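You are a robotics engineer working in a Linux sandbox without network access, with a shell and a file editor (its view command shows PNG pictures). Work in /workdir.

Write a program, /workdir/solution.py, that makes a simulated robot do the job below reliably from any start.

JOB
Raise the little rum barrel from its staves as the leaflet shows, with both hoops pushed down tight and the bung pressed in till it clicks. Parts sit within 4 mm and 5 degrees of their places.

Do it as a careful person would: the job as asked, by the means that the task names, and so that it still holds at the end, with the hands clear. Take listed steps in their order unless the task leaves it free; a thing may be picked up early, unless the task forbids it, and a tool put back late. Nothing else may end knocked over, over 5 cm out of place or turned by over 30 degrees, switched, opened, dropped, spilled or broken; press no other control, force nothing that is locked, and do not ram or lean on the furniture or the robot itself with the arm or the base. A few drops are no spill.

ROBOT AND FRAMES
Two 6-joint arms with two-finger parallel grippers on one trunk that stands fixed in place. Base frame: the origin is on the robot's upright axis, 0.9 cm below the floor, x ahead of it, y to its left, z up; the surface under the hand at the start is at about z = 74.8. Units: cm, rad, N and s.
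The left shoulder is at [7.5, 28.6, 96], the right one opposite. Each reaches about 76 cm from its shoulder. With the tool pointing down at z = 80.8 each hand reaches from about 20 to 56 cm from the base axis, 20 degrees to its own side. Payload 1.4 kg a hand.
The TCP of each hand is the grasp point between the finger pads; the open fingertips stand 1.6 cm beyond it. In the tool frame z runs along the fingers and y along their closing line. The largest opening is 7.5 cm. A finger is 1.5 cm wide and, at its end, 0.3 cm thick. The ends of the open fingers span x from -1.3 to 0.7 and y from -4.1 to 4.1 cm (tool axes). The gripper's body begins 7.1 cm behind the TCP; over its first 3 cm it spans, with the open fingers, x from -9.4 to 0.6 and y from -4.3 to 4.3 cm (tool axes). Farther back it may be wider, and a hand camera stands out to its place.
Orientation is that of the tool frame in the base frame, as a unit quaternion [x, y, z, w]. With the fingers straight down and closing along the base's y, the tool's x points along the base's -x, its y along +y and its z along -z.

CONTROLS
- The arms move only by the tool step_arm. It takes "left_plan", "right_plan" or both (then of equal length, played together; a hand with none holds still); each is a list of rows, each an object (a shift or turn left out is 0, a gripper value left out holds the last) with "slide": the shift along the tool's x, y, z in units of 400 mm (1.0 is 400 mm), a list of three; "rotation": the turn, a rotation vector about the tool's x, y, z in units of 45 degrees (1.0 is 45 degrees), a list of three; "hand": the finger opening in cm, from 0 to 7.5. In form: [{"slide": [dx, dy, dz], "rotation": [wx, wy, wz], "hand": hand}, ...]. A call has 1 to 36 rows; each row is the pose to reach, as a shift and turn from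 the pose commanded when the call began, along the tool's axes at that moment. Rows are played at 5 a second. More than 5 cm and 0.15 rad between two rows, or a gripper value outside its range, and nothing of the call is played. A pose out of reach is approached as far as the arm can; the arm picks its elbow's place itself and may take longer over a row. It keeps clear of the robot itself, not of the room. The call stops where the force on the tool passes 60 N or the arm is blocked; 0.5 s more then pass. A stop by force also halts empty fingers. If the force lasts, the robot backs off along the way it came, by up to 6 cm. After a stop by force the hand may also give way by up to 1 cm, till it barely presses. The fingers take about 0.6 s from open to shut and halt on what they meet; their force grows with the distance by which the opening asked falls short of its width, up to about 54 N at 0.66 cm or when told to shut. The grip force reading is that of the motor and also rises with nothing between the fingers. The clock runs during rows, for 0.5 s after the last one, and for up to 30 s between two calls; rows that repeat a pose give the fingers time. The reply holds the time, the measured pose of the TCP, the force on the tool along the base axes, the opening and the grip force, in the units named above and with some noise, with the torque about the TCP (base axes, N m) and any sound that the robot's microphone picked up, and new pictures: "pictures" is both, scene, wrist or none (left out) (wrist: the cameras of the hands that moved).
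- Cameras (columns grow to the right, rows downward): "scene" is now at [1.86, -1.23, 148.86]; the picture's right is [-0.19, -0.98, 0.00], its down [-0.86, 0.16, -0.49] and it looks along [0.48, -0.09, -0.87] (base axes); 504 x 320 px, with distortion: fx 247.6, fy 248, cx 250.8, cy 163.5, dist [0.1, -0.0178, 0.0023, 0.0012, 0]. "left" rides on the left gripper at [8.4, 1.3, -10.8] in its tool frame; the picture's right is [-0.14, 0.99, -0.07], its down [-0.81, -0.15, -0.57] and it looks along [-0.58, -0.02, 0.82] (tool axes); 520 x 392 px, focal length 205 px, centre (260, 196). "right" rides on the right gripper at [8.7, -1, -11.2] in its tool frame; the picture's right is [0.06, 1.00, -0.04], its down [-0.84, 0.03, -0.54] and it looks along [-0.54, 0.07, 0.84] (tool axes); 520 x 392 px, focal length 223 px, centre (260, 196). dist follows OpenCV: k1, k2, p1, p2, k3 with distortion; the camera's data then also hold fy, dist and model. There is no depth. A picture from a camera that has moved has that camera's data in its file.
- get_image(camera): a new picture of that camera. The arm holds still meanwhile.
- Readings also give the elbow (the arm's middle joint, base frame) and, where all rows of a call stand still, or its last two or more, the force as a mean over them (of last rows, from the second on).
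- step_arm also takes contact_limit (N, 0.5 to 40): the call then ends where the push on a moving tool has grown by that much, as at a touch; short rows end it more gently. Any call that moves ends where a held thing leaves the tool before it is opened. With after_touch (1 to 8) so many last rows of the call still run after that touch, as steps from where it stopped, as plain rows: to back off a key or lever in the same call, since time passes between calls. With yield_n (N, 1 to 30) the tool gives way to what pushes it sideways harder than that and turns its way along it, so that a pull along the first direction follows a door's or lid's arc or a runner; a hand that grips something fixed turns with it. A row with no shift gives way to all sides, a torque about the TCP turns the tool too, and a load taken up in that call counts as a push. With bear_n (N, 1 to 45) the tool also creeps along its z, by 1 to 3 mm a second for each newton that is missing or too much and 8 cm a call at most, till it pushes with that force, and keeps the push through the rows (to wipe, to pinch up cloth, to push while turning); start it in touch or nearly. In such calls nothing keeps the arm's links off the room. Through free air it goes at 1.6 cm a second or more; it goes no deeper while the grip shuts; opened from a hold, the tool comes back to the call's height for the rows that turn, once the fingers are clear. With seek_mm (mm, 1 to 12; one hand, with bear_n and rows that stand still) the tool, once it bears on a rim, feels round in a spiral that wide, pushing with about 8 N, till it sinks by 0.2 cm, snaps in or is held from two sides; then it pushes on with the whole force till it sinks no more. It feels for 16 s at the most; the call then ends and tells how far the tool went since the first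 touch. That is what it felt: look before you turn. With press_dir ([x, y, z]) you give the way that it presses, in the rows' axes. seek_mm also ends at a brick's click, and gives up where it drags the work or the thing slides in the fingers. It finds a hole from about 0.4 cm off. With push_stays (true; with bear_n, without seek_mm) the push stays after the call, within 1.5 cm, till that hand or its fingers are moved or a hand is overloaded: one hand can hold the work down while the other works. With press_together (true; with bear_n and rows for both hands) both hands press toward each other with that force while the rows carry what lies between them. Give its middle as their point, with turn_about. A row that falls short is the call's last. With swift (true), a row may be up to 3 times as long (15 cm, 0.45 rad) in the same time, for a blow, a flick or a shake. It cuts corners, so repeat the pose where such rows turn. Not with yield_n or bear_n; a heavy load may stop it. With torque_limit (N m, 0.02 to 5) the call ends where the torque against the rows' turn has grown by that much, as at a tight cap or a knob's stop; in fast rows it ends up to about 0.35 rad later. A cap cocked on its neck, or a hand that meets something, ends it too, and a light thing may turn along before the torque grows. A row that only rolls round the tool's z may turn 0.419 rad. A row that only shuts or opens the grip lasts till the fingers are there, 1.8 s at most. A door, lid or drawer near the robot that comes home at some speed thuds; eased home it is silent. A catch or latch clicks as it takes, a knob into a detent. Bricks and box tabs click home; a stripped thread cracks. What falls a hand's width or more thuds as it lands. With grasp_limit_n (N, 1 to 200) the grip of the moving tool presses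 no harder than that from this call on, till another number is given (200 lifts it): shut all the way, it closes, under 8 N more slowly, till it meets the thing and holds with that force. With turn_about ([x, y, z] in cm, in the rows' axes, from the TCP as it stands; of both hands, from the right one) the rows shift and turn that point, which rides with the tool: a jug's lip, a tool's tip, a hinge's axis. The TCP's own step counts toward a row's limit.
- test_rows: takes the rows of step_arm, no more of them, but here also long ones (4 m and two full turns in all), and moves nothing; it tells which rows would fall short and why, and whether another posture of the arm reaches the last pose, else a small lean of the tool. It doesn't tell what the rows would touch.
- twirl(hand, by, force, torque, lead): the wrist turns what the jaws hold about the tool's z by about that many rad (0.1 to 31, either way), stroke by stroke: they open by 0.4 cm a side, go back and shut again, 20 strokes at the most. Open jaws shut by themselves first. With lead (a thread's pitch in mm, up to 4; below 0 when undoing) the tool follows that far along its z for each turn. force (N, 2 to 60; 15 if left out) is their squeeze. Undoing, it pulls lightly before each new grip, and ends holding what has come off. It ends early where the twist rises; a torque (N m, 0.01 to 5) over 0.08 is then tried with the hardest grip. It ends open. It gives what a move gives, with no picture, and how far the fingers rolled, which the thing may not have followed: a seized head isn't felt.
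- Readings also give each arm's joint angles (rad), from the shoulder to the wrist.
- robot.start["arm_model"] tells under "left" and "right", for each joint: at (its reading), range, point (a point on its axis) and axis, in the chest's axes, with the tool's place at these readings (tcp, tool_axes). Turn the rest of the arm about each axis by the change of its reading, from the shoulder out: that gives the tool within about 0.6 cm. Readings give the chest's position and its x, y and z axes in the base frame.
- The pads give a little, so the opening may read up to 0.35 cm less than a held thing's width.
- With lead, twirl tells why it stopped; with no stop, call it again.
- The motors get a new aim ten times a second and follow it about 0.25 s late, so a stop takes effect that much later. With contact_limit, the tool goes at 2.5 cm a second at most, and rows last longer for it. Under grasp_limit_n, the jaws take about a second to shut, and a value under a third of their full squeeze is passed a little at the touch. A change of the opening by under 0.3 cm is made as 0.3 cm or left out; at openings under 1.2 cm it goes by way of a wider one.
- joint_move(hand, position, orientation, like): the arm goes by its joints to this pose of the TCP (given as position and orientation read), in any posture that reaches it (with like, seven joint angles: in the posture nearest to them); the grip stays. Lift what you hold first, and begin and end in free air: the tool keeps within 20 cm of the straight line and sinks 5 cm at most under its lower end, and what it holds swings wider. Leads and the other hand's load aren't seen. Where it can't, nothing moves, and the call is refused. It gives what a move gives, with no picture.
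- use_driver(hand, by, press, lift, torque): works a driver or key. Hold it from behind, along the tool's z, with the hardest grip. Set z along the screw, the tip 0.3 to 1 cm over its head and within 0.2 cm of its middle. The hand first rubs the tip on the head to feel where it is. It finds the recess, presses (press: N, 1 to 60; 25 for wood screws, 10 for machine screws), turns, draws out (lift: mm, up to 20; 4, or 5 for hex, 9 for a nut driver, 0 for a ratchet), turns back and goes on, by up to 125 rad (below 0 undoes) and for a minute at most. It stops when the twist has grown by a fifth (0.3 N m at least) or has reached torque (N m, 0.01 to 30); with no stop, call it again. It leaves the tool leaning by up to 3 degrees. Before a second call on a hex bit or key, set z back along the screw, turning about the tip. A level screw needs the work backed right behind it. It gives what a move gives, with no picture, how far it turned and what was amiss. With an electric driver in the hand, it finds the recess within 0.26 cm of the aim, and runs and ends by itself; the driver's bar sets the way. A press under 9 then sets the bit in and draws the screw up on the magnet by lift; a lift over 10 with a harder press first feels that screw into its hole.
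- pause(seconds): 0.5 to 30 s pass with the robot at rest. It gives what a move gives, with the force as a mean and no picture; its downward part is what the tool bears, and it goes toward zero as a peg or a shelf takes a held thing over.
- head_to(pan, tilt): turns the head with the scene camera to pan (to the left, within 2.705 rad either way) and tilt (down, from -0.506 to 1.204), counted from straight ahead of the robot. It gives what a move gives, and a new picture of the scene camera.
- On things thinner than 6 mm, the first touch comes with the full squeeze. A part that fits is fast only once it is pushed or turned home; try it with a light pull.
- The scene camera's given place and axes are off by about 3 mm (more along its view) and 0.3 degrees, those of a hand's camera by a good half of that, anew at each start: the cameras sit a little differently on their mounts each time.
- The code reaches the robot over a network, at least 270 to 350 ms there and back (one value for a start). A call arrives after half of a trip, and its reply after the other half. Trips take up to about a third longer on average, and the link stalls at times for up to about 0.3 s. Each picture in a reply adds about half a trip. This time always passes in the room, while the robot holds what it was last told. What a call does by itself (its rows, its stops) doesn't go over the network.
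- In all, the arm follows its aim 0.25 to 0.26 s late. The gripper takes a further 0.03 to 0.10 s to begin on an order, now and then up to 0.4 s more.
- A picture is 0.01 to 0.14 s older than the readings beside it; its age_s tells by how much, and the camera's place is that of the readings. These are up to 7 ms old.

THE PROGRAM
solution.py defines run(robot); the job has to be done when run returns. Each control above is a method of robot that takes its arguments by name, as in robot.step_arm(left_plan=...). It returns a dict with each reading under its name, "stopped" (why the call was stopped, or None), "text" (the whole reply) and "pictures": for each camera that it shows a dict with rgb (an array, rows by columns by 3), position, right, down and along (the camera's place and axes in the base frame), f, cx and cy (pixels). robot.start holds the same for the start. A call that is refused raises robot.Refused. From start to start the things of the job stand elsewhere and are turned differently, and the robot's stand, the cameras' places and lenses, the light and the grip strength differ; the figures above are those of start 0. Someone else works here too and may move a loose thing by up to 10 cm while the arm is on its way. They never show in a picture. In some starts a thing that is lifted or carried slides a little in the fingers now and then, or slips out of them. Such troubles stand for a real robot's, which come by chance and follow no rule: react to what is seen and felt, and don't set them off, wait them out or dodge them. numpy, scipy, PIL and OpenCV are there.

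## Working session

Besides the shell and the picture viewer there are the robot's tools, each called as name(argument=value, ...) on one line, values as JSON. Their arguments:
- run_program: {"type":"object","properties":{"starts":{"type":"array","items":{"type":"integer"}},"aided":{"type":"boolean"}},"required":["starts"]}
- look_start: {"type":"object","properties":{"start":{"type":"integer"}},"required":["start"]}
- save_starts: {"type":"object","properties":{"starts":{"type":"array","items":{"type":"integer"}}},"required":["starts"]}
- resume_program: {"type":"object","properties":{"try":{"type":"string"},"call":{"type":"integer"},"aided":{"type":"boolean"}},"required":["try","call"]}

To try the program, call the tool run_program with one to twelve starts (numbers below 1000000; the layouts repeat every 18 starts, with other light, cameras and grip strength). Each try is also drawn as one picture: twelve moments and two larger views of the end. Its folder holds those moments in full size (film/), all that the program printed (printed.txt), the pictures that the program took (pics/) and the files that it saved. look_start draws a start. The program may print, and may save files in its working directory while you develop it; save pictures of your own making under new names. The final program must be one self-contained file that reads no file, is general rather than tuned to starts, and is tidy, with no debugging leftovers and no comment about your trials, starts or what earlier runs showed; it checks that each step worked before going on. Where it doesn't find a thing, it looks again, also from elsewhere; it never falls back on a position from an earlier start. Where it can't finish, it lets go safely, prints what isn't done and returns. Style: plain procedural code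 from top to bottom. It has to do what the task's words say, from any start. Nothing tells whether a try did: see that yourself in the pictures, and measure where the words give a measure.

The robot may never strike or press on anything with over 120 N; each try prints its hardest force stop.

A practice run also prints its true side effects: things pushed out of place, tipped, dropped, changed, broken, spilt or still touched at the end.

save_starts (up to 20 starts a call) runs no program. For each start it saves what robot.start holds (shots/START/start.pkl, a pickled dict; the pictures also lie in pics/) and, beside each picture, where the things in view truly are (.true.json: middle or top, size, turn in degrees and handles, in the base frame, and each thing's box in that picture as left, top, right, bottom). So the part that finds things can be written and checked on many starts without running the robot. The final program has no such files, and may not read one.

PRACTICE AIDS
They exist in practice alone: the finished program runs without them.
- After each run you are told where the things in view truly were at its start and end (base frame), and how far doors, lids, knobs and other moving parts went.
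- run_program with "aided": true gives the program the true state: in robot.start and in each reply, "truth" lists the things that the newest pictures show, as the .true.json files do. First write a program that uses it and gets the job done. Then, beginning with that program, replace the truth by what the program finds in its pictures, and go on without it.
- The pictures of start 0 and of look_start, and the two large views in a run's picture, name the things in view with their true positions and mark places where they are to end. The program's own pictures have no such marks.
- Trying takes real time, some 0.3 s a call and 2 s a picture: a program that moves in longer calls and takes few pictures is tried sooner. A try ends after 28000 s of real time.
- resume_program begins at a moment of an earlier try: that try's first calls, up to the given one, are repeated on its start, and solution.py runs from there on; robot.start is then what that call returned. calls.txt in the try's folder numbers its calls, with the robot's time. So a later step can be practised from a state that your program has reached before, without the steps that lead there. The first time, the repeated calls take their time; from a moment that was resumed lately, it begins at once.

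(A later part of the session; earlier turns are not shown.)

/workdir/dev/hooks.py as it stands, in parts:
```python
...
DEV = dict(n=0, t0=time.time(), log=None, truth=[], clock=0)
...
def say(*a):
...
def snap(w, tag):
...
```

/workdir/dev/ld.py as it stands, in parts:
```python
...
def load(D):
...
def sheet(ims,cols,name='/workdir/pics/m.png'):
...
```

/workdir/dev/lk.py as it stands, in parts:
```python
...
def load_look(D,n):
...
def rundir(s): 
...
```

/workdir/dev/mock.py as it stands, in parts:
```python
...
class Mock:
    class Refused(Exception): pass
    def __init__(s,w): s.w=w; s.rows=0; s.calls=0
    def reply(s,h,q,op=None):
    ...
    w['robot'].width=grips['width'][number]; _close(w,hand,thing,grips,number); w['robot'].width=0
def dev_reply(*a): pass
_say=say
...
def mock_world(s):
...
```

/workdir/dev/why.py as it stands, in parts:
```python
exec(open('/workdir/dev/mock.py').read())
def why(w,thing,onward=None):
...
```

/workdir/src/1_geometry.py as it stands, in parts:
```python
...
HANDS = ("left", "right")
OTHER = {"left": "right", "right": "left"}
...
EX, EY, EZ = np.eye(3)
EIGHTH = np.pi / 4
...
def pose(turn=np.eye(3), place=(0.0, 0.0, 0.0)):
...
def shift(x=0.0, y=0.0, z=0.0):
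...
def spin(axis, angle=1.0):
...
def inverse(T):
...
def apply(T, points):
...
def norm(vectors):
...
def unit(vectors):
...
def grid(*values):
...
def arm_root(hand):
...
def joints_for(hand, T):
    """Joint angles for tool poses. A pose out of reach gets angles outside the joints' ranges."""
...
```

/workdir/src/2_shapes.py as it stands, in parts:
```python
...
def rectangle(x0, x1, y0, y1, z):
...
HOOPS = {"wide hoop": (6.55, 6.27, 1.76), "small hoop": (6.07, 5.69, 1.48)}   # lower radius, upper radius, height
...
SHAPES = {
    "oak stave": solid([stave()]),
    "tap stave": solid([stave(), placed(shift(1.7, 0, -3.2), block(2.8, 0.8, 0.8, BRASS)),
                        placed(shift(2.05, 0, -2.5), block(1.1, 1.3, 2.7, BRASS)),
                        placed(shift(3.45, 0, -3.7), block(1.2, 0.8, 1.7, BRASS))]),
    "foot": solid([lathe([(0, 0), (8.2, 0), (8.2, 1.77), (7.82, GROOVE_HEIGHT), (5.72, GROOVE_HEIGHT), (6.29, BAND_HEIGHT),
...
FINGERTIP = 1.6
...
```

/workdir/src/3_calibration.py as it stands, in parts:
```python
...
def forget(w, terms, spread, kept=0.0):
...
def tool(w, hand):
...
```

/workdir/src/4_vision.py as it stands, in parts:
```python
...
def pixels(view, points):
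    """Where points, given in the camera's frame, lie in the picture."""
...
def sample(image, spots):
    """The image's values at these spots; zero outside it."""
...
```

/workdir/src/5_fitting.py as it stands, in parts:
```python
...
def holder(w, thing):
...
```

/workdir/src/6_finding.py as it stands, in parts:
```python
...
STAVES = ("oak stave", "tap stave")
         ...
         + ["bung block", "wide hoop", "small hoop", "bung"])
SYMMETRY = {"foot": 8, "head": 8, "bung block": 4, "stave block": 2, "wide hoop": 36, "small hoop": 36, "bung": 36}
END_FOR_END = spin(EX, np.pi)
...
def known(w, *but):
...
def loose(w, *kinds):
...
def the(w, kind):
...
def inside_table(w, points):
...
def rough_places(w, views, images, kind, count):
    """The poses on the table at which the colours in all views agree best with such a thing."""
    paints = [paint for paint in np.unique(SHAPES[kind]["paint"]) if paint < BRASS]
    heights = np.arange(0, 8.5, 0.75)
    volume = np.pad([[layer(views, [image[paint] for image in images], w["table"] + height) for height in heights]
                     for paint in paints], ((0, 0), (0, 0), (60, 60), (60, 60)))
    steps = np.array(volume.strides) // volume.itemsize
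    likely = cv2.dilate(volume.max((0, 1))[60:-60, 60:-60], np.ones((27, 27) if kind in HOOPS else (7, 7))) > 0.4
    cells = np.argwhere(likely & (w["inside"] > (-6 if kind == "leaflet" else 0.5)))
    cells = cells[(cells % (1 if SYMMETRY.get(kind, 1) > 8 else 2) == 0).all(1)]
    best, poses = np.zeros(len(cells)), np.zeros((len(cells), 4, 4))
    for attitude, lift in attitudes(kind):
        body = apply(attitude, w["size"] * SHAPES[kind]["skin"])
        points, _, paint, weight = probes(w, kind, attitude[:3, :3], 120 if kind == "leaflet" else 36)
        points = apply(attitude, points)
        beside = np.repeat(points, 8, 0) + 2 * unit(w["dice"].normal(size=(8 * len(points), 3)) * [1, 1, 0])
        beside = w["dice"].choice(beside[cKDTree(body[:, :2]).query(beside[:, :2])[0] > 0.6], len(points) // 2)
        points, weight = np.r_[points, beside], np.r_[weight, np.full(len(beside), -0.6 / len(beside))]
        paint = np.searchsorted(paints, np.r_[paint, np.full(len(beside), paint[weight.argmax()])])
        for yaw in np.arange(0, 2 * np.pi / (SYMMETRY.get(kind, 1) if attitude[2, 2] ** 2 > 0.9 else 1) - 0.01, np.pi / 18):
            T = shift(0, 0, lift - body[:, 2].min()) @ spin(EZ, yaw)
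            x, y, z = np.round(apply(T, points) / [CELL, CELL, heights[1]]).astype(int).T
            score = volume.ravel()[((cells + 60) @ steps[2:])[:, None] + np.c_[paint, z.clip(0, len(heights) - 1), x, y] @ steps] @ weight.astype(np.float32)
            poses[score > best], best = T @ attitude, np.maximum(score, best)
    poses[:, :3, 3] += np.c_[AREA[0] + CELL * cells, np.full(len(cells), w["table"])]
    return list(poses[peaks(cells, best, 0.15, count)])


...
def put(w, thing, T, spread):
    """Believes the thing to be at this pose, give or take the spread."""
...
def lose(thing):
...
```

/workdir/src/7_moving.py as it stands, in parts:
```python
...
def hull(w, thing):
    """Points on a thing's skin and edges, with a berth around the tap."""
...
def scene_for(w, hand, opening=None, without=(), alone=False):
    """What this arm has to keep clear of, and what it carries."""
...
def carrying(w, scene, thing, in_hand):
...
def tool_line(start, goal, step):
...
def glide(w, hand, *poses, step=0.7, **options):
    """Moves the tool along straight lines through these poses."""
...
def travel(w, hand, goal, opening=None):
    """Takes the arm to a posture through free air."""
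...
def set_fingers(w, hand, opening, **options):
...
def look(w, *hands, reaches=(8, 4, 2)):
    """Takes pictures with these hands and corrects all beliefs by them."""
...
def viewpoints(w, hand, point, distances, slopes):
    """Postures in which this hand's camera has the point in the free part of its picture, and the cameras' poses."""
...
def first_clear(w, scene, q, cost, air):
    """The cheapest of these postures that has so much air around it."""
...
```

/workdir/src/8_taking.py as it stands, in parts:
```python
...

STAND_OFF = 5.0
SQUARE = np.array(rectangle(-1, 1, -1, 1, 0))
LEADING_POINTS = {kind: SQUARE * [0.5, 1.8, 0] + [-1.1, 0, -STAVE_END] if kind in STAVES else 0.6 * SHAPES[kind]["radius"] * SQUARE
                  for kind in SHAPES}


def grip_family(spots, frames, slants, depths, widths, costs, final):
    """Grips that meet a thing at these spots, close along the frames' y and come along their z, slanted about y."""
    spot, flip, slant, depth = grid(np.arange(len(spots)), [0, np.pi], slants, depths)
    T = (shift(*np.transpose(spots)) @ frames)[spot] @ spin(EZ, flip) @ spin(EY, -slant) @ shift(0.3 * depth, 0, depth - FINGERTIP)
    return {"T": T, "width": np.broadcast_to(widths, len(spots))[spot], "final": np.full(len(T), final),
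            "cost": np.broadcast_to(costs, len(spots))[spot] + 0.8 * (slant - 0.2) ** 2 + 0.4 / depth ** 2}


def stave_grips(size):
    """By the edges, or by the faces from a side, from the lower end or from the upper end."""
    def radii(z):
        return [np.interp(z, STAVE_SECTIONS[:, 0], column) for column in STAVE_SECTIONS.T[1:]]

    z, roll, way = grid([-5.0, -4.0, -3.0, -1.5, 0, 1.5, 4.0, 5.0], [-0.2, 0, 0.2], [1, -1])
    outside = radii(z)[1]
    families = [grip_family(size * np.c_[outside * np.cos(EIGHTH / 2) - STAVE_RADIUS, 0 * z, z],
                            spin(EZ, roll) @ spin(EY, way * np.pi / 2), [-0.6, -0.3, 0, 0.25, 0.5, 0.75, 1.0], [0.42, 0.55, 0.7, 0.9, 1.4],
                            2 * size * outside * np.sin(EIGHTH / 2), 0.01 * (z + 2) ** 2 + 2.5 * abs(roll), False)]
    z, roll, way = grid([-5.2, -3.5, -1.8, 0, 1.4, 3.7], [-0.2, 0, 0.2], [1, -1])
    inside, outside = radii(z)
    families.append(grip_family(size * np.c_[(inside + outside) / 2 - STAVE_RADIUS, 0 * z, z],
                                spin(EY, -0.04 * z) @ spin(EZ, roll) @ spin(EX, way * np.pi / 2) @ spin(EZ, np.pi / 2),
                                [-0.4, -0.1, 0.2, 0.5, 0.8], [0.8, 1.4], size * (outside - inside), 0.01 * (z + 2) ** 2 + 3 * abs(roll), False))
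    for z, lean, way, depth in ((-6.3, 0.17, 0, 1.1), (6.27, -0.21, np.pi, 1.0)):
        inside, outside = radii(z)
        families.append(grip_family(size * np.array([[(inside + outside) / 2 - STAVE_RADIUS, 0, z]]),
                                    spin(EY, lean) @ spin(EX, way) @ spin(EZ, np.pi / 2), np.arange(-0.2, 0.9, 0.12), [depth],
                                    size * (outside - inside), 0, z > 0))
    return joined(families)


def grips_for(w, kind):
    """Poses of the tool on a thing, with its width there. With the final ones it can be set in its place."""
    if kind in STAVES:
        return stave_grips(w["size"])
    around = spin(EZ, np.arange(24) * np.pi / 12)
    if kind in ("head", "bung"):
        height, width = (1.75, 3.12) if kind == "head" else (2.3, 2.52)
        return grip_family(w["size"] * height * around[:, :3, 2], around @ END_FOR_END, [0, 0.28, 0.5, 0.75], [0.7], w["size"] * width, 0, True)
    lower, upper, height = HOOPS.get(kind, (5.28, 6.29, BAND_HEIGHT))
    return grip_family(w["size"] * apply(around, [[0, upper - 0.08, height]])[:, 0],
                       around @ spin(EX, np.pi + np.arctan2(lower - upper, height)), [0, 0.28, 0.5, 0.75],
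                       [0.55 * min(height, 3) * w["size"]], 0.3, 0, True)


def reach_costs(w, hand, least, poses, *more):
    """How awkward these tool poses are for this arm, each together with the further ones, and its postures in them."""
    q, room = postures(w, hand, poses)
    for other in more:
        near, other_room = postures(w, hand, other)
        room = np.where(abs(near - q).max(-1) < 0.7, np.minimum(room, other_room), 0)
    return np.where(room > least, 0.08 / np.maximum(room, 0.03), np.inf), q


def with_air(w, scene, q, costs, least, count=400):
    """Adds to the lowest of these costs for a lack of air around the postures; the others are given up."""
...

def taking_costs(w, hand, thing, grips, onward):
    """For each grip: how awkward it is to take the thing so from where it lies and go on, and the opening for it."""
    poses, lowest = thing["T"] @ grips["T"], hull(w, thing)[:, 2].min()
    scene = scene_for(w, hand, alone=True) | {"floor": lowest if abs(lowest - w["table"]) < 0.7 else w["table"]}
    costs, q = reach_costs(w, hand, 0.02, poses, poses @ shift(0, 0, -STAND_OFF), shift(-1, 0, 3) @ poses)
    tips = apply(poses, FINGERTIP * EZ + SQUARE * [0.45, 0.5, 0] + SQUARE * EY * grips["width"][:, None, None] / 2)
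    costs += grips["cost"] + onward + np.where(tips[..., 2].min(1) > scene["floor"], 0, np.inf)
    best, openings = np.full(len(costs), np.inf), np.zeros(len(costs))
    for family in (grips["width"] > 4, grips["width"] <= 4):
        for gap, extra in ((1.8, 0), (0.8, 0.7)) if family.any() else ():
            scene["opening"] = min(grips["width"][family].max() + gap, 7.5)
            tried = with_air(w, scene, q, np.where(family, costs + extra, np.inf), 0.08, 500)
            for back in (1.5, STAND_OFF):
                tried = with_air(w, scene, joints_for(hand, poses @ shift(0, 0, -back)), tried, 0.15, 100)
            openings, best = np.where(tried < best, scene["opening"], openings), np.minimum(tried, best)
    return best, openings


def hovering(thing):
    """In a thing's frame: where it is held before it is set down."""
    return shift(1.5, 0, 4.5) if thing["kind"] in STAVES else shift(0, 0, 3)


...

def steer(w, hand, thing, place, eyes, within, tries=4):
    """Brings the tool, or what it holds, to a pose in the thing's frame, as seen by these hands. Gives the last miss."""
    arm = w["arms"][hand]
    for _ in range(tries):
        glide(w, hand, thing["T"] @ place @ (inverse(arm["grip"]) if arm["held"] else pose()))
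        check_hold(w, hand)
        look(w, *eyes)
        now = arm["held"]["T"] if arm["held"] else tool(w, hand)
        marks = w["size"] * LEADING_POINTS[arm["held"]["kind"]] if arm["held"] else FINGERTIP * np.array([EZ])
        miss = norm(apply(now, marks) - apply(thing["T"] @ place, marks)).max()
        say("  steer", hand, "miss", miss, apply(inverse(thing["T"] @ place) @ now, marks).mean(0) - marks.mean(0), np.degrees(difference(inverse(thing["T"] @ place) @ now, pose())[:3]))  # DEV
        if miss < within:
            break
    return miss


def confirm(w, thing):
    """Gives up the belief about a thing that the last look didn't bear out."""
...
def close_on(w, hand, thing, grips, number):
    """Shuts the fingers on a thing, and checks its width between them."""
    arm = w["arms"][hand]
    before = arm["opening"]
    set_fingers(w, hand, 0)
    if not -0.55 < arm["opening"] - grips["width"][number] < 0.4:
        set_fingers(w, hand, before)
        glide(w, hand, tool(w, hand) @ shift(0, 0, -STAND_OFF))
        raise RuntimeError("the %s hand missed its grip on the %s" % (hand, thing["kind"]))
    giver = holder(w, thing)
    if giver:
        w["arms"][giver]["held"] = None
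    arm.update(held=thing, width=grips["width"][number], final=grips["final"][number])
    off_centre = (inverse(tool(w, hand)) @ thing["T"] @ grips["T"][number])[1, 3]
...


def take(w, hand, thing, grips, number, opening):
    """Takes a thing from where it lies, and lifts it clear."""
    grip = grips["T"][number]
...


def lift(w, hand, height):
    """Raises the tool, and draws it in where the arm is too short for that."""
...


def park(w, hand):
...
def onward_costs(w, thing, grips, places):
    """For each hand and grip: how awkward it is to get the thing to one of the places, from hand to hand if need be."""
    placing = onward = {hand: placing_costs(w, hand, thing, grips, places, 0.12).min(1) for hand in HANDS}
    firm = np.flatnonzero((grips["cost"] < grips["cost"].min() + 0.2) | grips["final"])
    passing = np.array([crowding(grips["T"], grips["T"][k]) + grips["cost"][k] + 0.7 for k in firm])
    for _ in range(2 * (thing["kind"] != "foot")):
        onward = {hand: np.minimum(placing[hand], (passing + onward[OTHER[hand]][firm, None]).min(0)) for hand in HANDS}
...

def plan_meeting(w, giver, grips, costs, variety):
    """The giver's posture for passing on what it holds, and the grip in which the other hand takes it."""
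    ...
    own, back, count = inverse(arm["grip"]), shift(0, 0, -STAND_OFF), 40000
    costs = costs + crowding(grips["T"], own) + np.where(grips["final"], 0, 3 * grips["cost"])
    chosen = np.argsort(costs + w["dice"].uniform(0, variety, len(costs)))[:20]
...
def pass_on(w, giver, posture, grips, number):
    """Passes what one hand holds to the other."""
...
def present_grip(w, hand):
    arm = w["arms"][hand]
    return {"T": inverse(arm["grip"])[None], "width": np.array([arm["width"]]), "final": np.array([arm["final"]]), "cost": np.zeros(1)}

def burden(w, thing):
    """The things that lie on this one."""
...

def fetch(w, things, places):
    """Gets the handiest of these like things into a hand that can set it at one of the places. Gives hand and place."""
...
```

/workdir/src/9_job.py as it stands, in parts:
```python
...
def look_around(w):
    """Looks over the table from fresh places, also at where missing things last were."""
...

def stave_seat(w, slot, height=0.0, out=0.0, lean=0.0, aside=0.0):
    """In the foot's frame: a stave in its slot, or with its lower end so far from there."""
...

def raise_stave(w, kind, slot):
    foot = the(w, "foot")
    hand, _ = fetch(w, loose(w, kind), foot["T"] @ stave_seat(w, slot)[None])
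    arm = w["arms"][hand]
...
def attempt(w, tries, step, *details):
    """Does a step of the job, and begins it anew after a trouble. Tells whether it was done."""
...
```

```bash
cd /workdir && python3 - <<'E'
p='src/8_taking.py'; s=open(p).read()
s=s.replace("def grip_family(spots, frames, slants, depths, widths, costs, final):","def grip_family(spots, frames, slants, depths, widths, costs=0.0):")
s=s.replace(''' "final": np.full(len(T), final),''','')
s=s.replace("abs(roll), False)","abs(roll))").replace("size * (outside - inside), 0, z > 0))","size * (outside - inside)))")
s=s.replace('w["size"] * width, 0, True)','w["size"] * width)').replace("0.3, 0, True)","0.3)")
s=s.replace(''' with its width there. With the final ones it can be set in its place."""''',''' with its width there and what speaks against each."""''')
s=s.replace('''[0, 0.28, 0.5, 0.75],
                       [0.55''','''[0, 0.28, 0.5, 0.75, 1.0],
                       [0.55''')
s=s.replace('''def reach_costs(''','''def by_upper_end(grips):
    return (grips["T"][:, 2, 3] > 5.3) & (grips["width"] < 3)


def reach_costs(''')
s=s.replace("def taking_costs(w, hand, thing, grips, onward):","def taking_costs(w, hand, thing, grips, onward=0.0, without=(), gaps=(1.8, 0.8)):")
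s=s.replace('scene = scene_for(w, hand, alone=True) | {"floor": lowest','scene = scene_for(w, hand, None, without, alone=True) | {"floor": lowest')
s=s.replace("for gap, extra in ((1.8, 0), (0.8, 0.7)) if family.any() else ():","for gap, extra in zip(gaps, (0, 0.7)) if family.any() else ():")
i=s.index('def hovering'); j=s.index('def steer')
s=s[:i]+'''def upright(thing, places):
    return thing["kind"] in STAVES and places[..., 2, 2].min() > 0.9


def hovering(thing, places):
    """Where a thing is held before it is set down at these places."""
    return places @ shift(1.5, 0, 4.5) if upright(thing, places) else shift(0, 0, 3.5) @ places


def placing_costs(w, hand, thing, grips, places, least_room):
    """For each grip and each of these poses of the thing: how awkward it is to set it down there from above."""
    costs = np.full((len(grips["T"]), len(places)), np.inf)
    usable = by_upper_end(grips) if upright(thing, places) else grips["cost"] < grips["cost"].min() + 1.2
    for family in (usable & (grips["width"] > 4), usable & (grips["width"] <= 4)):
        if family.any():
            poses, above = ((T @ grips["T"][family, None]).reshape(-1, 4, 4) for T in (places, hovering(thing, places)))
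            reach, q = reach_costs(w, hand, least_room, poses, above, poses @ shift(0, 0, -3.5))
            scene = scene_for(w, hand, grips["width"][family].max() + 0.6, [thing], alone=True) | {"load": np.zeros((0, 3))}
            reach += np.repeat(grips["cost"][family], len(places))
            costs[family] = with_air(w, scene, q, reach, -0.25).reshape(-1, len(places))
    return costs


'''+s[j:]
s=s.replace(''', final=grips["final"][number])''',')')
s=s.replace(''' | grips["final"])''',''' | by_upper_end(grips))''').replace('np.where(grips["final"], 0, 3','np.where(by_upper_end(grips), 0, 3')
s=s.replace(''' "final": np.array([arm["final"]]),''','')
s=s.replace('range(2 * (thing["kind"] != "foot"))','range(3 * (thing["kind"] in PASSED_ON))')
s=s.replace('STAND_OFF = 5.0\n','STAND_OFF = 5.0\nPASSED_ON = STAVES + tuple(HOOPS)\nPARTS = PASSED_ON + ("head", "bung")\n')
i=s.index('def take('); j=s.index('def lift')
s=s[:i]+'''def approach(w, hand, thing, grip, opening):
    """Brings the tool to a pose on a thing that lies on the table."""
    park(w, OTHER[hand])
    travel(w, hand, joints_for(hand, thing["T"] @ grip @ shift(0, 0, -STAND_OFF)), opening)
    forget(w, thing["terms"], [0.03] * 3 + [0.2] * 3, 1.0)
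    look(w, hand, reaches=(12, 7, 4, 2))
    confirm(w, thing)
    steer(w, hand, thing, grip @ shift(0, 0, -2), [hand], 0.3, 2)
    confirm(w, thing)
    steer(w, hand, thing, grip, [hand], 0.15, 2)


def take(w, hand, thing, grips, number, opening):
    """Takes a thing from where it lies, and lifts it clear."""
    approach(w, hand, thing, grips["T"][number], opening)
    close_on(w, hand, thing, grips, number)
    lift(w, hand, 5)
    look(w, hand, reaches=(14, 8, 4, 2))
    confirm(w, thing)


'''+s[j:]
i=s.index('def fetch')
s=s[:i]+'''def pick_up(w, things, grips, onward):
    """Takes the handiest of these like things, those near the foot first. Tells whether any could be taken."""
    options = []
    for thing in things:
        for hand in HANDS if not burden(w, thing) else ():
            costs, openings = taking_costs(w, hand, thing, grips, onward[hand])
            costs += 0.2 * min(norm(thing["T"][:2, 3] - the(w, "foot")["T"][:2, 3] - [5, 0]), 25)
            options.append((costs.min(), hand, thing, grips, costs.argmin(), openings[costs.argmin()]))
    cost, *choice = min(options, key=lambda option: option[0], default=[np.inf])
    if np.isfinite(cost):
        say("take", choice[1]["kind"], choice[1]["T"][:3, 3], choice[0], "costs", np.array([o[0] for o in options]).round(1), "grip", grips["T"][choice[3]][:3, 3], grips["T"][choice[3]][:3, 2], choice[4])  # DEV
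        take(w, *choice)
    return np.isfinite(cost)


def fetch(w, things, places):
    """Gets the handiest of these like things into a hand that can set it at one of the places. Gives hand and place."""
    grips = grips_for(w, things[0]["kind"])
    onward = onward_costs(w, things[0], grips, places)
    if not any(holder(w, thing) for thing in things) and not pick_up(w, things, grips, onward):
        raise RuntimeError("no hand can take the %s" % things[0]["kind"])
    thing = next(thing for thing in things if holder(w, thing))
    for _ in range(5):
        hand = holder(w, thing)
        snap(w, "held")  # DEV
        costs = placing_costs(w, hand, thing, present_grip(w, hand), places, 0.05)[0]
        if np.isfinite(costs.min()):
            return hand, costs.argmin()
        meeting = plan_meeting(w, hand, grips, onward[OTHER[hand]], 0.5) or plan_meeting(w, hand, grips, onward[OTHER[hand]], 6)
        if not meeting:
            break
        say("pass", hand, meeting[0], grips["T"][meeting[1]][:3, 3], grips["T"][meeting[1]][:3, 2])  # DEV
        pass_on(w, hand, meeting[0], grips, meeting[1])
    raise RuntimeError("no hand can bring the %s to its place" % thing["kind"])


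def let_go(w, hand, gap=0.6):
    arm = w["arms"][hand]
    thing, arm["held"] = arm["held"], None
    set_fingers(w, hand, max(arm["width"], arm["opening"]) + gap)
    put(w, thing, thing["T"], [0.04] * 3 + [0.3] * 3)
    glide(w, hand, tool(w, hand) @ shift(0, 0, -3.5))


# ---------------------------------------------------------------- making room on the table

def plan_of(w, things):
    """The things' outlines as seen from above."""
    return cKDTree(np.concatenate([hull(w, thing)[::2, :2] for thing in things] + [np.zeros((1, 2))]))


def free_places(w, thing, site):
    """Poses in which a thing can lie on the bare table, clear of the others and of the barrel's site."""
    x, y, yaw, side = w["dice"].uniform([24, -48, 0, 0], [56, 48, 2 * np.pi, 1], (3000, 4)).T
    places = shift(x, y) @ spin(EZ, yaw)
    if thing["kind"] in STAVES:
        places = places @ spin(EY, np.where((side > 0.5) | (thing["kind"] == "tap stave"), -np.pi / 2, np.pi / 2))
    points = apply(places, carrying(w, {}, thing, pose())["load"])
    places[:, 2, 3] += w["table"] - (w["size"] * SHAPES[thing["kind"]]["quads"] @ places[:, 2, :3].T).min((0, 1))
    air = np.minimum(plan_of(w, known(w, thing)).query(points[..., :2], distance_upper_bound=9)[0], inside_table(w, points) - 2)
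    air = np.minimum(air, norm(points[..., :2] - site) - 11).min(1)
    return places[np.argsort(0.02 * norm(places[:, :2, 3] - [35, 0]) - air.clip(max=3.5))[:min((air > 0.8).sum(), 50)]]


def set_down(w, thing, places):
    """Takes a thing to one of these poses on the table."""
    if not len(places):
        raise RuntimeError("no room on the table for the %s" % thing["kind"])
    hand, number = fetch(w, [thing], places)
    say("set down", thing["kind"], places[number][:3, 3])  # DEV
    park(w, OTHER[hand])
    travel(w, hand, joints_for(hand, hovering(thing, places[number]) @ inverse(w["arms"][hand]["grip"])))
    look(w, hand)
    for height in (1.2, -0.1):
        steer(w, hand, {"T": shift(0, 0, height)}, places[number], [hand], 0.4, 2)
    let_go(w, hand, 1.2)
    look(w, hand, reaches=(12, 7, 4, 2))
    park(w, hand)
    confirm(w, thing)


def ease_of_taking(w, thing, without=()):
    return min(taking_costs(w, hand, thing, grips_for(w, thing["kind"]), 0, without)[0].min() for hand in HANDS)


def shoves(w, thing):
    """Ways to push a thing along the table: a frame at its outline with x along the push, the stroke, and its pose then."""
    is_stave, axis = thing["kind"] in STAVES, thing["T"][:3, 2]
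    for number in range(0, 8, 1 + is_stave):
        frame = shift(*thing["T"][:2, 3], w["table"]) @ spin(EZ, np.arctan2(axis[1], axis[0]) + number * EIGHTH)
        points = apply(inverse(frame), hull(w, thing))
        for aside, stroke in [(0, 4), (0, 8)] + [(-5.5, 4.5), (5.5, 4.5)] * (is_stave and number % 4 == 2):
            across = points[abs(points[:, 1] - aside) < 1.2, 0]
            move = spin(EZ, -np.arctan(stroke / aside)) if aside else shift(stroke)
            if len(across):
                yield (frame @ shift(across.max() - 0.5 if thing["kind"] in HOOPS else across.min(), aside), stroke,
                       frame @ move @ inverse(frame) @ thing["T"])


def plan_shove(w, thing):
    """The push with shut fingers that makes a thing easiest to take: its cost, the hand, its first and last pose."""
    back, yaw, pitch = grid([0.7, 1.2, 1.8], [-0.5, 0, 0.5], [-0.5, 0, 0.3, 0.55, 0.75, 0.9])
    hooks = grip_family(np.outer(-back, EX), spin(EZ, yaw) @ spin(EY, pitch) @ END_FOR_END @ spin(EZ, np.pi / 2),
                        [-0.3, 0, 0.3, 0.6], [1.0], 0.0, abs(yaw) + 2 * pitch ** 2)
    tips = apply(hooks["T"], FINGERTIP * EZ + SQUARE * [0.6, 0.25, 0])
    hooks["T"][:, :3, 3] += np.c_[-np.repeat(back, len(tips) // len(back)), 0 * tips[:, 0, 0], 0.3 + np.ptp(tips[..., 2], axis=1) / 2] - tips.mean(1)
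    lying = [other for other in loose(w, *PARTS) if other is not thing and not upright(other, other["T"])]
    firm, light = (cKDTree(np.concatenate([hull(w, other) for other in group] + [np.zeros((1, 3))])) for group in (known(w, thing, *lying), lying))
    best, points = (np.inf,), w["size"] * SHAPES[thing["kind"]]["edge"][::3]
    for frame, stroke, result in shoves(w, thing):
        swept = apply(tool_line(thing["T"], result, 1.5)[1:], points)
        cost = sum(weight * np.isfinite(tree.query(swept, distance_upper_bound=0.4)[0]).any(1).mean() for weight, tree in ((12, firm), (4, light)))
        if inside_table(w, result[:3, 3]) < 6 or cost > 8:
            continue
        far = min(norm(result[:2, 3] - arm_root(hand)[:2]) for hand in HANDS)
        cost += min(ease_of_taking(w, thing | {"T": result}, [thing]), 8) + 0.2 * abs(far - 40)
        tools = hooks | {"T": inverse(thing["T"]) @ frame @ hooks["T"]}
        ends = frame @ shift(stroke + 0.5) @ hooks["T"]
        for hand in HANDS if cost < best[0] else ():
            reach, q = reach_costs(w, hand, 0.02, ends, shift(0, 0, 3) @ ends)
            costs = taking_costs(w, hand, thing, tools, cost + with_air(w, scene_for(w, hand, 0, [thing], True), q, reach, 0.1), gaps=[0])[0]
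            if costs.min() < best[0]:
                best = costs.min(), hand, tools["T"][costs.argmin()], inverse(thing["T"]) @ ends[costs.argmin()], result
    return best


def shove(w, thing):
    """Pushes a thing to where it can be taken. Tells whether there was a way to."""
    cost, *plan = plan_shove(w, thing)
    if plan:
        hand, first, last, result = plan
        say("shove", thing["kind"], thing["T"][:3, 3], "to", result[:3, 3], hand, cost)  # DEV
        approach(w, hand, thing, first, 0)
        glide(w, hand, thing["T"] @ last, step=0.4)
        thing["T"] = result
        lift(w, hand, 5)
        park(w, hand)
        lose(thing)
        look_around(w)
    return bool(plan)


def neighbours(w, thing):
    """The loose parts close to a thing, the nearest first."""
    plan = plan_of(w, [thing])
    gaps = [(plan.query(hull(w, other)[::3, :2])[0].min() - 0.3 * (hull(w, other)[:, 2].max() - w["table"]), other)
            for other in loose(w, *PARTS) if other is not thing]
    return [other for gap, other in sorted(gaps, key=lambda pair: pair[0]) if gap < 3]


def free_up(w, thing, site, depth=2):
    """Does one thing toward getting at a part: lays aside what is in its way, or pushes it. Tells whether it could."""
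    above, near = burden(w, thing), neighbours(w, thing)
    crowded = above or np.isfinite(ease_of_taking(w, thing, near))
    if not crowded and shove(w, thing):
        return True
    for other in above or near:
        if not burden(w, other) and np.isfinite(ease_of_taking(w, other)):
            set_down(w, other, free_places(w, other, site))
            return True
    return bool(crowded and shove(w, thing)) or depth > 0 and any(free_up(w, other, site, depth - 1) for other in near)
'''
open(p,'w').write(s)
E
sed -i 's/^    if s in (2,7).*//' dev/why2.py; python3 dev/why2.py 2 3 4 5 > /tmp/a.txt 2>&1 & python3 dev/why2.py 6 7 8 > /tmp/b.txt 2>&1; wait; cat /tmp/a.txt /tmp/b.txt | grep -v '^$'; cat dev/t8.py; python3 - <<'E'
exec(open('/workdir/dev/ld.py').read())
for s in range(18):
    w,V,th=pickle.load(open(f'/tmp/det{s}.pkl','rb')); L=[t for t in th if t['name']=='leaflet']; T=the(w,'leaflet')['T']
    print(s,T[:3,3]-[0,0,w['table']],'%d'%np.degrees(np.arctan2(T[1,0],T[0,0])),'%.2f'%(norm(T[:3,0])*w['size']),L and (L[0]['centre'],L[0]['size'],L[0]['yaw']), 'edge',inside_table(w,T[:3,3]))
E
```

```text
2 foot [52.  3.] 
   head [37.  0.  0.] up-0.0 yaw-2: inf 1.4 1.4
   oak stave [69.  4.  1.] up-1.0 yaw-45: inf inf inf
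3 foot [45.  3.] 
   oak stave [61. 19.  0.] up-1.0 yaw-103: inf inf inf
   oak stave [56.  6.  1.] up-1.0 yaw124: inf inf 2.6
   oak stave [60. -8.  1.] up-1.0 yaw64: inf inf inf
   oak stave [23. 22.  1.] up-1.0 yaw2: inf 1.9 1.8
4 foot [44. 11.] 
   oak stave [64. -9.  0.] up-1.0 yaw-117: inf inf inf
5 foot [44. -6.] 
   oak stave [64. 24.  1.] up-1.0 yaw-23: inf 3.0 3.0
   oak stave [57. 21.  1.] up-1.0 yaw147: 4.0 3.3 3.3
6 foot [56. -3.] 
   oak stave [ 46. -10.   1.] up-1.0 yaw106: inf inf 1.9
7 foot [ 51. -14.] 
   oak stave [ 66. -23.   0.] up-1.0 yaw-87: inf inf inf
   oak stave [68.  7.  0.] up-1.0 yaw-55: inf inf inf
8 foot [48. 12.] 
   oak stave [69. 15.  0.] up-1.0 yaw95: inf inf inf
   oak stave [68.  4.  0.] up-1.0 yaw12: inf inf inf
   bung [70. -6. -0.] up0.0 yaw112: inf inf inf
exec(open('/workdir/dev/ld.py').read())
ims=[]
for a in sys.argv[1:]:
    s,x,y,z=map(float,a.split(',')); w,V,th=pickle.load(open(f'/tmp/det{int(s)}.pkl','rb')); p=np.array([x,y,z])
    ims+=[overlay(w,V[k],[t for t in known(w) if t['kind']!='leaflet'],2,(p,(260,260))) for k in views_of(V,p,2)]
sheet(ims,6)
0 [ 69.72 -16.17   0.49] -11 1.00 ([79.5, -17.5, 88.1], [42.3, 19.4, 26.7], -101.0) edge 18.633453
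1 [70.8  -6.    0.29] -7 1.10 ([80.7, -6.6, 87.9], [43.2, 19.8, 27.3], -97.0) edge 46.993774
2 [73.93  7.61  0.3 ] 11 1.01 [] edge 47.943405
3 [64.68  2.82  0.33] 0 1.00 ([74.8, 5.7, 88.4], [44.5, 20.4, 28.1], -89.0) edge 46.1875
4 [68.99 12.73 -0.04] 11 1.05 ([77.9, 14.9, 86.8], [41.0, 18.8, 25.9], -79.0) edge 18.515625
5 [ 62.02 -13.59   0.41] 0 1.00 ([71.3, -13.2, 86.7], [39.7, 18.2, 25.1], -91.0) edge 23.484375
6 [69.16 -1.05  0.3 ] 8 1.10 ([78.9, 0.9, 88.3], [42.9, 19.7, 27.1], -82.0) edge 45.15567
7 [ 87.18 -16.73  -0.14] -162 1.10 ([81.0, -18.2, 87.7], [41.4, 19.0, 26.1], -94.0) edge 58.734375
8 [73.05 16.5   0.3 ] 11 1.00 ([83.8, 16.3, 88.8], [44.9, 20.6, 28.4], -80.0) edge 16.945595
9 [70.65 15.95  0.41] 9 1.00 ([79.9, 17.6, 87.3], [39.9, 18.3, 25.2], -81.0) edge 42.36647
10 [ 69.17 -14.02   0.55] 0 1.05 ([79.1, -13.8, 87.5], [41.9, 19.2, 26.4], -90.0) edge 46.671875
11 [70.11 -7.36  0.34] -1 1.00 ([79.2, -7.7, 86.8], [39.5, 18.1, 24.9], -92.0) edge 47.609375
12 [ 71.39 -15.65   0.44] -13 1.10 ([81.3, -17.5, 88.6], [43.4, 19.9, 27.4], -102.0) edge 16.109375
13 [71.23 -5.12  0.28] -5 1.11 ([81.2, -6.3, 86.6], [43.2, 19.8, 27.3], -95.0) edge 46.25592
14 [71.37 -1.11  0.63] -5 1.11 ([81.2, -2.3, 88.3], [44.1, 20.2, 27.8], -96.0) edge 46.57782
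15 [64.38 -5.98  0.36] 0 1.10 ([74.6, -6.2, 88.6], [44.6, 20.5, 28.2], -91.0) edge 26.86229
16 [63.66  2.    0.36] 8 1.00 ([73.0, 3.7, 86.6], [40.6, 18.6, 25.6], -82.0) edge 21.34375
17 [71.36 -3.98  0.52] 1 1.00 ([80.5, -2.9, 86.3], [39.9, 18.3, 25.2], -88.0) edge 49.359375
```

```bash
cd /workdir && cat > dev/b2.py <<'E'
__name__='x'; exec(open('/workdir/dev/lk.py').read())
D=rundir('18'); ns=sorted(int(f.split('/')[-1][:-4]) for f in glob.glob(D+'/looks/*.pkl')); ims=[]; last={}
for n in ns:
    if n<40 or n>100: continue
    w,V=load_look(D,n); F=the(w,'foot')['T']
    for v in V:
        e=apply(inverse(F),v['T'][:3,3])
        if norm(e-last.get(v['hand'],0*e))<6: continue
        last[v['hand']]=e
        a,z=np.meshgrid(np.arange(-1.2,1.2,.005),np.arange(4.9,2.1,-.03)); r=np.interp(z,[2.15,4.92],[5.72,6.29])
        P=apply(inverse(v['T'])@F,w['size']*np.stack([r*np.cos(a),r*np.sin(a),z],-1).reshape(-1,3))
        im=sample(v['rgb'],pixels(v,P)).reshape(a.shape+(3,))[...,::-1].astype(float)
        print(n,v['hand'],e)
        if e[0]>9: ims.append(np.clip(im*2.2,0,255).astype(np.uint8))
sheet(ims,2)
E
python3 dev/b2.py
```

```text
40 left [ 21.71 -11.99  14.33]
51 left [  3.5  -30.16  14.27]
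54 right [-11.77   1.81  19.15]
76 left [ 19.94 -14.02  20.38]
76 right [ 5.26 12.08 27.22]
```

View /workdir/pics/m.png

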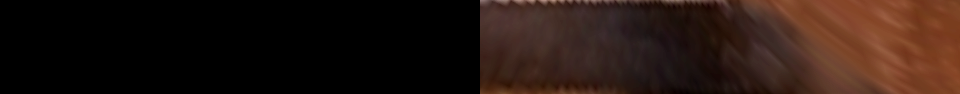

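```bash
cd /workdir && python3 - <<'E'
p='src/6_finding.py'; s=open(p).read()
s=s.replace('''SYMMETRY = {"foot": 8, "head": 8, "bung block": 4, "stave block": 2, "wide hoop": 36, "small hoop": 36, "bung": 36}''','''ROUND = ("wide hoop", "small hoop", "bung")
YAW_RANGE = {"foot": 0.4, "head": 0.4, "bung block": 0.8, "leaflet": 0.6, "stave block": 1.6} | dict.fromkeys(ROUND, 0.01)''')
s=s.replace("(1 if SYMMETRY.get(kind, 1) > 8 else 2)","(1 if kind in ROUND else 2)")
s=s.replace('''        for yaw in np.arange(0, 2 * np.pi / (SYMMETRY.get(kind, 1) if attitude[2, 2] ** 2 > 0.9 else 1) - 0.01, np.pi / 18):''','''        most = YAW_RANGE.get(kind, 3.14) if attitude[2, 2] ** 2 > 0.9 else 3.14
        for yaw in np.arange(-most, most, np.pi / 18):''')
open(p,'w').write(s)
p='src/8_taking.py'; s=open(p).read()
i=s.index('    if kind in ("head", "bung"):'); j=s.index('    lower, upper, height = HOOPS.get')
s=s[:i]+'''    if kind in ("head", "bung"):
        height, width = (1.7, 3.12) if kind == "head" else (2.2, 2.52)
        number, roll = grid(np.arange(24), [-0.2, 0, 0.2] if kind == "head" else [-0.7, -0.5, 0, 0.5, 0.7])
        return grip_family(w["size"] * height * around[number, :3, 2], around[number] @ spin(EX, np.pi + roll), [-0.55, -0.28, 0, 0.28, 0.55],
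                           [0.65], w["size"] * (width * np.cos(roll) + 1.3 * np.sin(abs(roll))), 6 * abs(roll))
'''+s[j:]
s=s.replace("[0, 0.28, 0.5, 0.75, 1.0],\n","[-0.55, -0.28, 0, 0.28, 0.5, 0.75],\n")
open(p,'w').write(s)
p='src/9_job.py'; s=open(p).read()
i=s.index('def let_go'); j=s.index('def raise_stave')
s=s[:i]+s[j:]
s=s.replace('''def stave_seat(''','''def place_foot(w):
    """Stands the foot where the hands reach all round it."""
    foot = the(w, "foot")
    for _ in range(8):
        x, y = foot["T"][:2, 3]
        if 28 < x < 46 and abs(y) < 13 and not holder(w, foot):
            return
        sites = np.transpose(grid(np.arange(30, 45.1, 1.0), np.arange(-12, 12.1, 1.0)))
        others = known(w, foot)
        gaps = np.array([plan_of(w, [other]).query(sites)[0] - 8.3 * w["size"] for other in others])
        bother = np.array([2 + 3 * upright(other, other["T"]) if other["kind"] in PARTS else 99 for other in others])
        best = np.argmin(bother @ (gaps < 0.7) + 0.15 * norm(sites - [37, 0]) + 0.2 * (2.5 - gaps).clip(0, 1.8).sum(0)
                         + 99 * (inside_table(w, sites) < 11))
        in_way = [other for other, gap in zip(others, gaps[:, best]) if gap < 0.7 and other["kind"] in PARTS]
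        say("site", sites[best], [t["kind"] for t in in_way])  # DEV
        if not in_way or holder(w, foot):
            move_part(w, foot, sites[best], shift(*sites[best], w["table"]) @ spin(EZ, np.arange(0, 6.2, 0.26)))
        else:
            move_part(w, min(in_way, key=lambda other: len(burden(w, other))), sites[best])
    raise RuntimeError("no room for the foot")


def move_part(w, thing, site, places=None):
    """Lays a part aside or at one of these places. Where it can't be taken yet, does one thing toward that."""
    if holder(w, thing) or not burden(w, thing) and np.isfinite(ease_of_taking(w, thing)):
        set_down(w, thing, free_places(w, thing, site) if places is None else places)
    elif not free_up(w, thing, site):
        raise RuntimeError("no way to get at the %s" % thing["kind"])


def gather_parts(w):
    """Draws in the parts that no hand could take where they lie, while the barrel isn't yet in the way."""
    for thing in w["things"]:
        for _ in range(3):
            if (thing["T"] is None or thing["kind"] not in PARTS or burden(w, thing)
                    or ease_of_taking(w, thing, neighbours(w, thing)) < 5 or not shove(w, thing)):
                break


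def band_view(w, slot):
    """A low, close picture of the foot's band at this slot, if a hand can take one."""
    frame = the(w, "foot")["T"] @ spin(EZ, slot * EIGHTH) @ shift(6 * w["size"], 0, 3.5 * w["size"])
    point, options = frame[:3, 3], []
    for hand in HANDS:
        scene = scene_for(w, hand, 0, alone=True)
        q, cameras = viewpoints(w, hand, point, (13, 15, 18, 22), (0.2, 0.35, 0.5, 0.65))
        sight = cameras[:, :3, 3] - point
        cost = norm(sight) / 15 - 3 * unit(sight) @ frame[:3, 0] + w["dice"].uniform(0, 0.2, len(q))
        cost += sum(np.isfinite(scene["points"].query(point + far * unit(sight), distance_upper_bound=0.8)[0]) for far in range(3, 13))
        best = first_clear(w, scene, q, cost, 2)
        if best is not None:
            options.append((cost[norm(q - best).argmin()], hand, best))
    cost, hand, q = min(options, key=lambda option: option[0], default=(np.inf, None, None))
    say("band view", slot, cost, hand)  # DEV
    if cost > 0.5:
        return []
    park(w, OTHER[hand])
    travel(w, hand, q, 0)
    return look(w, hand, reaches=(12, 7, 4, 2))


def stave_seat(''')
s=s.replace('''    hand, _ = fetch(w, loose(w, kind),''','''    hand, _ = fetch(w, loose(w, kind),''')
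open(p,'w').write(s)
p='src/8_taking.py'; s=open(p).read()
s=s.replace('''    if not any(holder(w, thing) for thing in things) and not pick_up(w, things, grips, onward):
        raise RuntimeError("no hand can take the %s" % things[0]["kind"])
''','''    if not any(holder(w, thing) for thing in things) and not pick_up(w, things, grips, onward):
        any(free_up(w, thing, the(w, "foot")["T"][:2, 3]) for thing in things)
        raise RuntimeError("no hand could take the %s as it lay" % things[0]["kind"])
''')
open(p,'w').write(s)
p='dev/mock.py'; s=open(p).read()
s=s.replace("def dev_reply","""def lose(thing): pass
def look_around(w): pass
def dev_reply""")
open(p,'w').write(s)
E
cat > dev/m1.py <<'E'
exec(open('/workdir/dev/mock.py').read())
VERB=sys.argv[1]=='v'; _s2=say; OUT=[]
def say(*a):
    if a[0] in('shove','set down'): OUT.append(a[0][:3]+':'+a[1][:4]+('%d,%d'%tuple(a[2][:2])))
    if a[0]=='pass': OUT.append('p')
    if a[0]=='TROUBLE': OUT.append('[%s %s]'%(a[1],'/'.join(a[3][2:])))
    _s2(*a)
_p=print
def print(*a,**k):
    if a[0]!='Trouble:': _p(*a,**k)
for s in map(int,sys.argv[2:]):
    w,th=mock_world(s); t=time.time(); OUT.clear()
    y=[t['yaw'] for t in th if t['name']=='barrel foot'][0]-90; F=the(w,'foot')['T']
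    first=int(round((np.radians(y)-np.arctan2(F[1,0],F[0,0]))/EIGHTH))
    for step in [(place_foot,),(gather_parts,)]+[(raise_stave,STAVES[k==0],(first+k)%8) for k in range(len(loose(w,*STAVES)))]+globals().get('MORE',[]):
        if not attempt(w,4,*step): OUT.append('FAILED'); break
        OUT.append('|')
    print(s,'%.0fs'%(time.time()-t),w['robot'].calls,*OUT,flush=True)
E
cat > dev/all.sh <<'E'
cd /workdir; python3 $1 $2 0 1 2 3 4 5 6 7 8 > /tmp/a.txt 2>&1 & python3 $1 $2 9 10 11 12 13 14 15 16 17 >/tmp/b.txt 2>&1; wait; cat /tmp/a.txt /tmp/b.txt
E
python3 dev/t7.py q 7; sh dev/all.sh dev/m1.py q
```

```text
7 15s size 0.995 ['[ 0.2 -0.2]']
0 44s 86 p p set:oak 32,-46 p set:tap 32,9 set:head45,41 p p set:oak 45,16 [no way to get at the foot move_part] [no way to get at the foot move_part] [no way to get at the foot move_part] [no way to get at the foot move_part] FAILED
1 55s 221 set:oak 36,-47 set:foot45,3 | sho:oak 62,9 sho:oak 62,9 sho:oak 62,9 | p | p | p | p | p | p | p | [no hand could take the oak stave as it lay fetch] [no hand could take the oak stave as it lay fetch] [no hand could take the oak stave as it lay fetch] [no hand could take the oak stave as it lay fetch] FAILED
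2 55s 287 p set:tap 55,-33 set:head42,43 set:foot38,4 | sho:oak 68,3 sho:oak 66,0 sho:oak 68,-1 | p | p | p | p | p | p | p p | sho:oak 68,-1 [no hand could take the oak stave as it lay fetch] sho:oak 68,-1 [no hand could take the oak stave as it lay fetch] sho:oak 68,-1 [no hand could take the oak stave as it lay fetch] sho:oak 68,-1 [no hand could take the oak stave as it lay fetch] FAILED
Traceback (most recent call last):
  File "/workdir/dev/m1.py", line 16, in <module>
    if not attempt(w,4,*step): OUT.append('FAILED'); break
           ~~~~~~~^^^^^^^^^^^
  File "/workdir/src/9_job.py", line 162, in attempt
    step(w, *details)
    ~~~~^^^^^^^^^^^^^
  File "/workdir/src/9_job.py", line 83, in gather_parts
    or ease_of_taking(w, thing, neighbours(w, thing)) < 5 or not shove(w, thing)):
                                                                 ~~~~~^^^^^^^^^^
  File "/workdir/src/8_taking.py", line 415, in shove
    approach(w, hand, thing, first, 0)
    ~~~~~~~~^^^^^^^^^^^^^^^^^^^^^^^^^^
  File "/workdir/src/8_taking.py", line 168, in approach
    travel(w, hand, joints_for(hand, thing["T"] @ grip @ shift(0, 0, -STAND_OFF)), opening)
    ~~~~~~^^^^^^^^^^^^^^^^^^^^^^^^^^^^^^^^^^^^^^^^^^^^^^^^^^^^^^^^^^^^^^^^^^^^^^^^^^^^^^^^^
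  File "/workdir/src/7_moving.py", line 159, in travel
    if follow(w, hand, path, opening)["stopped"]:
       ~~~~~~^^^^^^^^^^^^^^^^^^^^^^^^
  File "/workdir/src/7_moving.py", line 138, in follow
    reply = play_rows(w, hand, np.array(commands[first:first + 36]), opening, **options)
  File "/workdir/src/7_moving.py", line 115, in play_rows
    reply = w["robot"].step_arm(**{hand + "_plan": rows}, **options)
  File "<string>", line 14, in step_arm
AttributeError: 'Mock' object has no attribute 'width'
9 48s 274 set:head47,-39 set:foot41,12 | | p | p | p | p p | p p | p p | p p | p p [no free way for the left arm travel/plan_route] |
10 66s 178 set:foot45,-11 | sho:oak 65,4 sho:oak 65,4 sho:oak 63,-4 | p | p | p p | p [no free way for the right arm fetch/pass_on/travel/plan_route] p p | p | [no hand could take the oak stave as it lay fetch] [no hand could take the oak stave as it lay fetch] [no hand could take the oak stave as it lay fetch] [no hand could take the oak stave as it lay fetch] FAILED
11 65s 363 set:foot45,0 | sho:oak 63,-9 sho:oak 63,-5 sho:oak 61,16 | | p | p | p | p p | p | p p p p p [no hand can bring the oak stave to its place fetch] p p p p p [no hand can bring the oak stave to its place fetch] p p p p | sho:oak 62,4 [no hand could take the oak stave as it lay fetch] sho:oak 61,7 [no hand could take the oak stave as it lay fetch] sho:oak 61,7 [no hand could take the oak stave as it lay fetch] p |
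12 46s 286 set:head25,-47 p set:oak 48,44 set:foot37,0 | sho:tap 67,13 | p p | p | p | p p p | p | p | p p | p [no free way for the left arm travel/plan_route] |
13 41s 241 set:oak 39,38 set:foot37,10 | sho:oak 63,5 sho:oak 62,-37 | p | p | p | p | p | p | p | p |
Traceback (most recent call last):
  File "/workdir/dev/m1.py", line 16, in <module>
    if not attempt(w,4,*step): OUT.append('FAILED'); break
           ~~~~~~~^^^^^^^^^^^
  File "/workdir/src/9_job.py", line 162, in attempt
    step(w, *details)
    ~~~~^^^^^^^^^^^^^
  File "/workdir/src/9_job.py", line 66, in place_foot
    move_part(w, min(in_way, key=lambda other: len(burden(w, other))), sites[best])
    ~~~~~~~~~^^^^^^^^^^^^^^^^^^^^^^^^^^^^^^^^^^^^^^^^^^^^^^^^^^^^^^^^^^^^^^^^^^^^^^
  File "/workdir/src/9_job.py", line 74, in move_part
    elif not free_up(w, thing, site):
             ~~~~~~~^^^^^^^^^^^^^^^^
  File "/workdir/src/8_taking.py", line 443, in free_up
    return bool(crowded and shove(w, thing)) or depth > 0 and any(free_up(w, other, site, depth - 1) for other in near)
                            ~~~~~^^^^^^^^^^
  File "/workdir/src/8_taking.py", line 415, in shove
    approach(w, hand, thing, first, 0)
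    ~~~~~~~~^^^^^^^^^^^^^^^^^^^^^^^^^^
  File "/workdir/src/8_taking.py", line 168, in approach
    travel(w, hand, joints_for(hand, thing["T"] @ grip @ shift(0, 0, -STAND_OFF)), opening)
    ~~~~~~^^^^^^^^^^^^^^^^^^^^^^^^^^^^^^^^^^^^^^^^^^^^^^^^^^^^^^^^^^^^^^^^^^^^^^^^^^^^^^^^^
  File "/workdir/src/7_moving.py", line 159, in travel
    if follow(w, hand, path, opening)["stopped"]:
       ~~~~~~^^^^^^^^^^^^^^^^^^^^^^^^
  File "/workdir/src/7_moving.py", line 138, in follow
    reply = play_rows(w, hand, np.array(commands[first:first + 36]), opening, **options)
  File "/workdir/src/7_moving.py", line 115, in play_rows
    reply = w["robot"].step_arm(**{hand + "_plan": rows}, **options)
  File "<string>", line 14, in step_arm
AttributeError: 'Mock' object has no attribute 'width'
```

```bash
cd /workdir && sed -i 's/s.rows=0; s.calls=0/s.rows=0; s.calls=0; s.width=0/' dev/mock.py && cat >> dev/ld.py <<'E'
def topview(w,sc=3.2,name=''):
    im=np.full((int(66*sc),int(120*sc),3),40,np.uint8); P=lambda p:np.round(np.stack([(60-p[...,1])*sc,(78-p[...,0])*sc],-1)*4).astype(np.int32)
    yy,xx=np.mgrid[:im.shape[0],:im.shape[1]]; im[inside_table(w,np.stack([78-yy/sc,60-xx/sc],-1))>0]=(150,120,90)
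    col=[(0,0,0),(60,130,200),(20,30,60),(60,60,60),(30,60,110),(150,210,230),(30,30,30),(240,240,240),(0,255,255)]
    Q=[(q[:,2].mean(),q,p) for t in known(w) for q,p in zip(apply(t['T'],w['size']*SHAPES[t['kind']]['quads']),SHAPES[t['kind']]['paint'])]
    for _,q,p in sorted(Q,key=lambda a:a[0]): cv2.fillConvexPoly(im,P(q),col[p],cv2.LINE_AA,2)
    cv2.rectangle(im,P(np.array([30,12])),P(np.array([45,-12])),(0,255,0),1,8,2); cv2.putText(im,name,(3,16),0,.6,(0,255,255)); return im
E
python3 - <<'E'
exec(open('/workdir/dev/ld.py').read())
sheet([topview(pickle.load(open(f'/tmp/det{s}.pkl','rb'))[0],3.2,str(s)) for s in range(18)],4)
E
```

```text
(no output)
```

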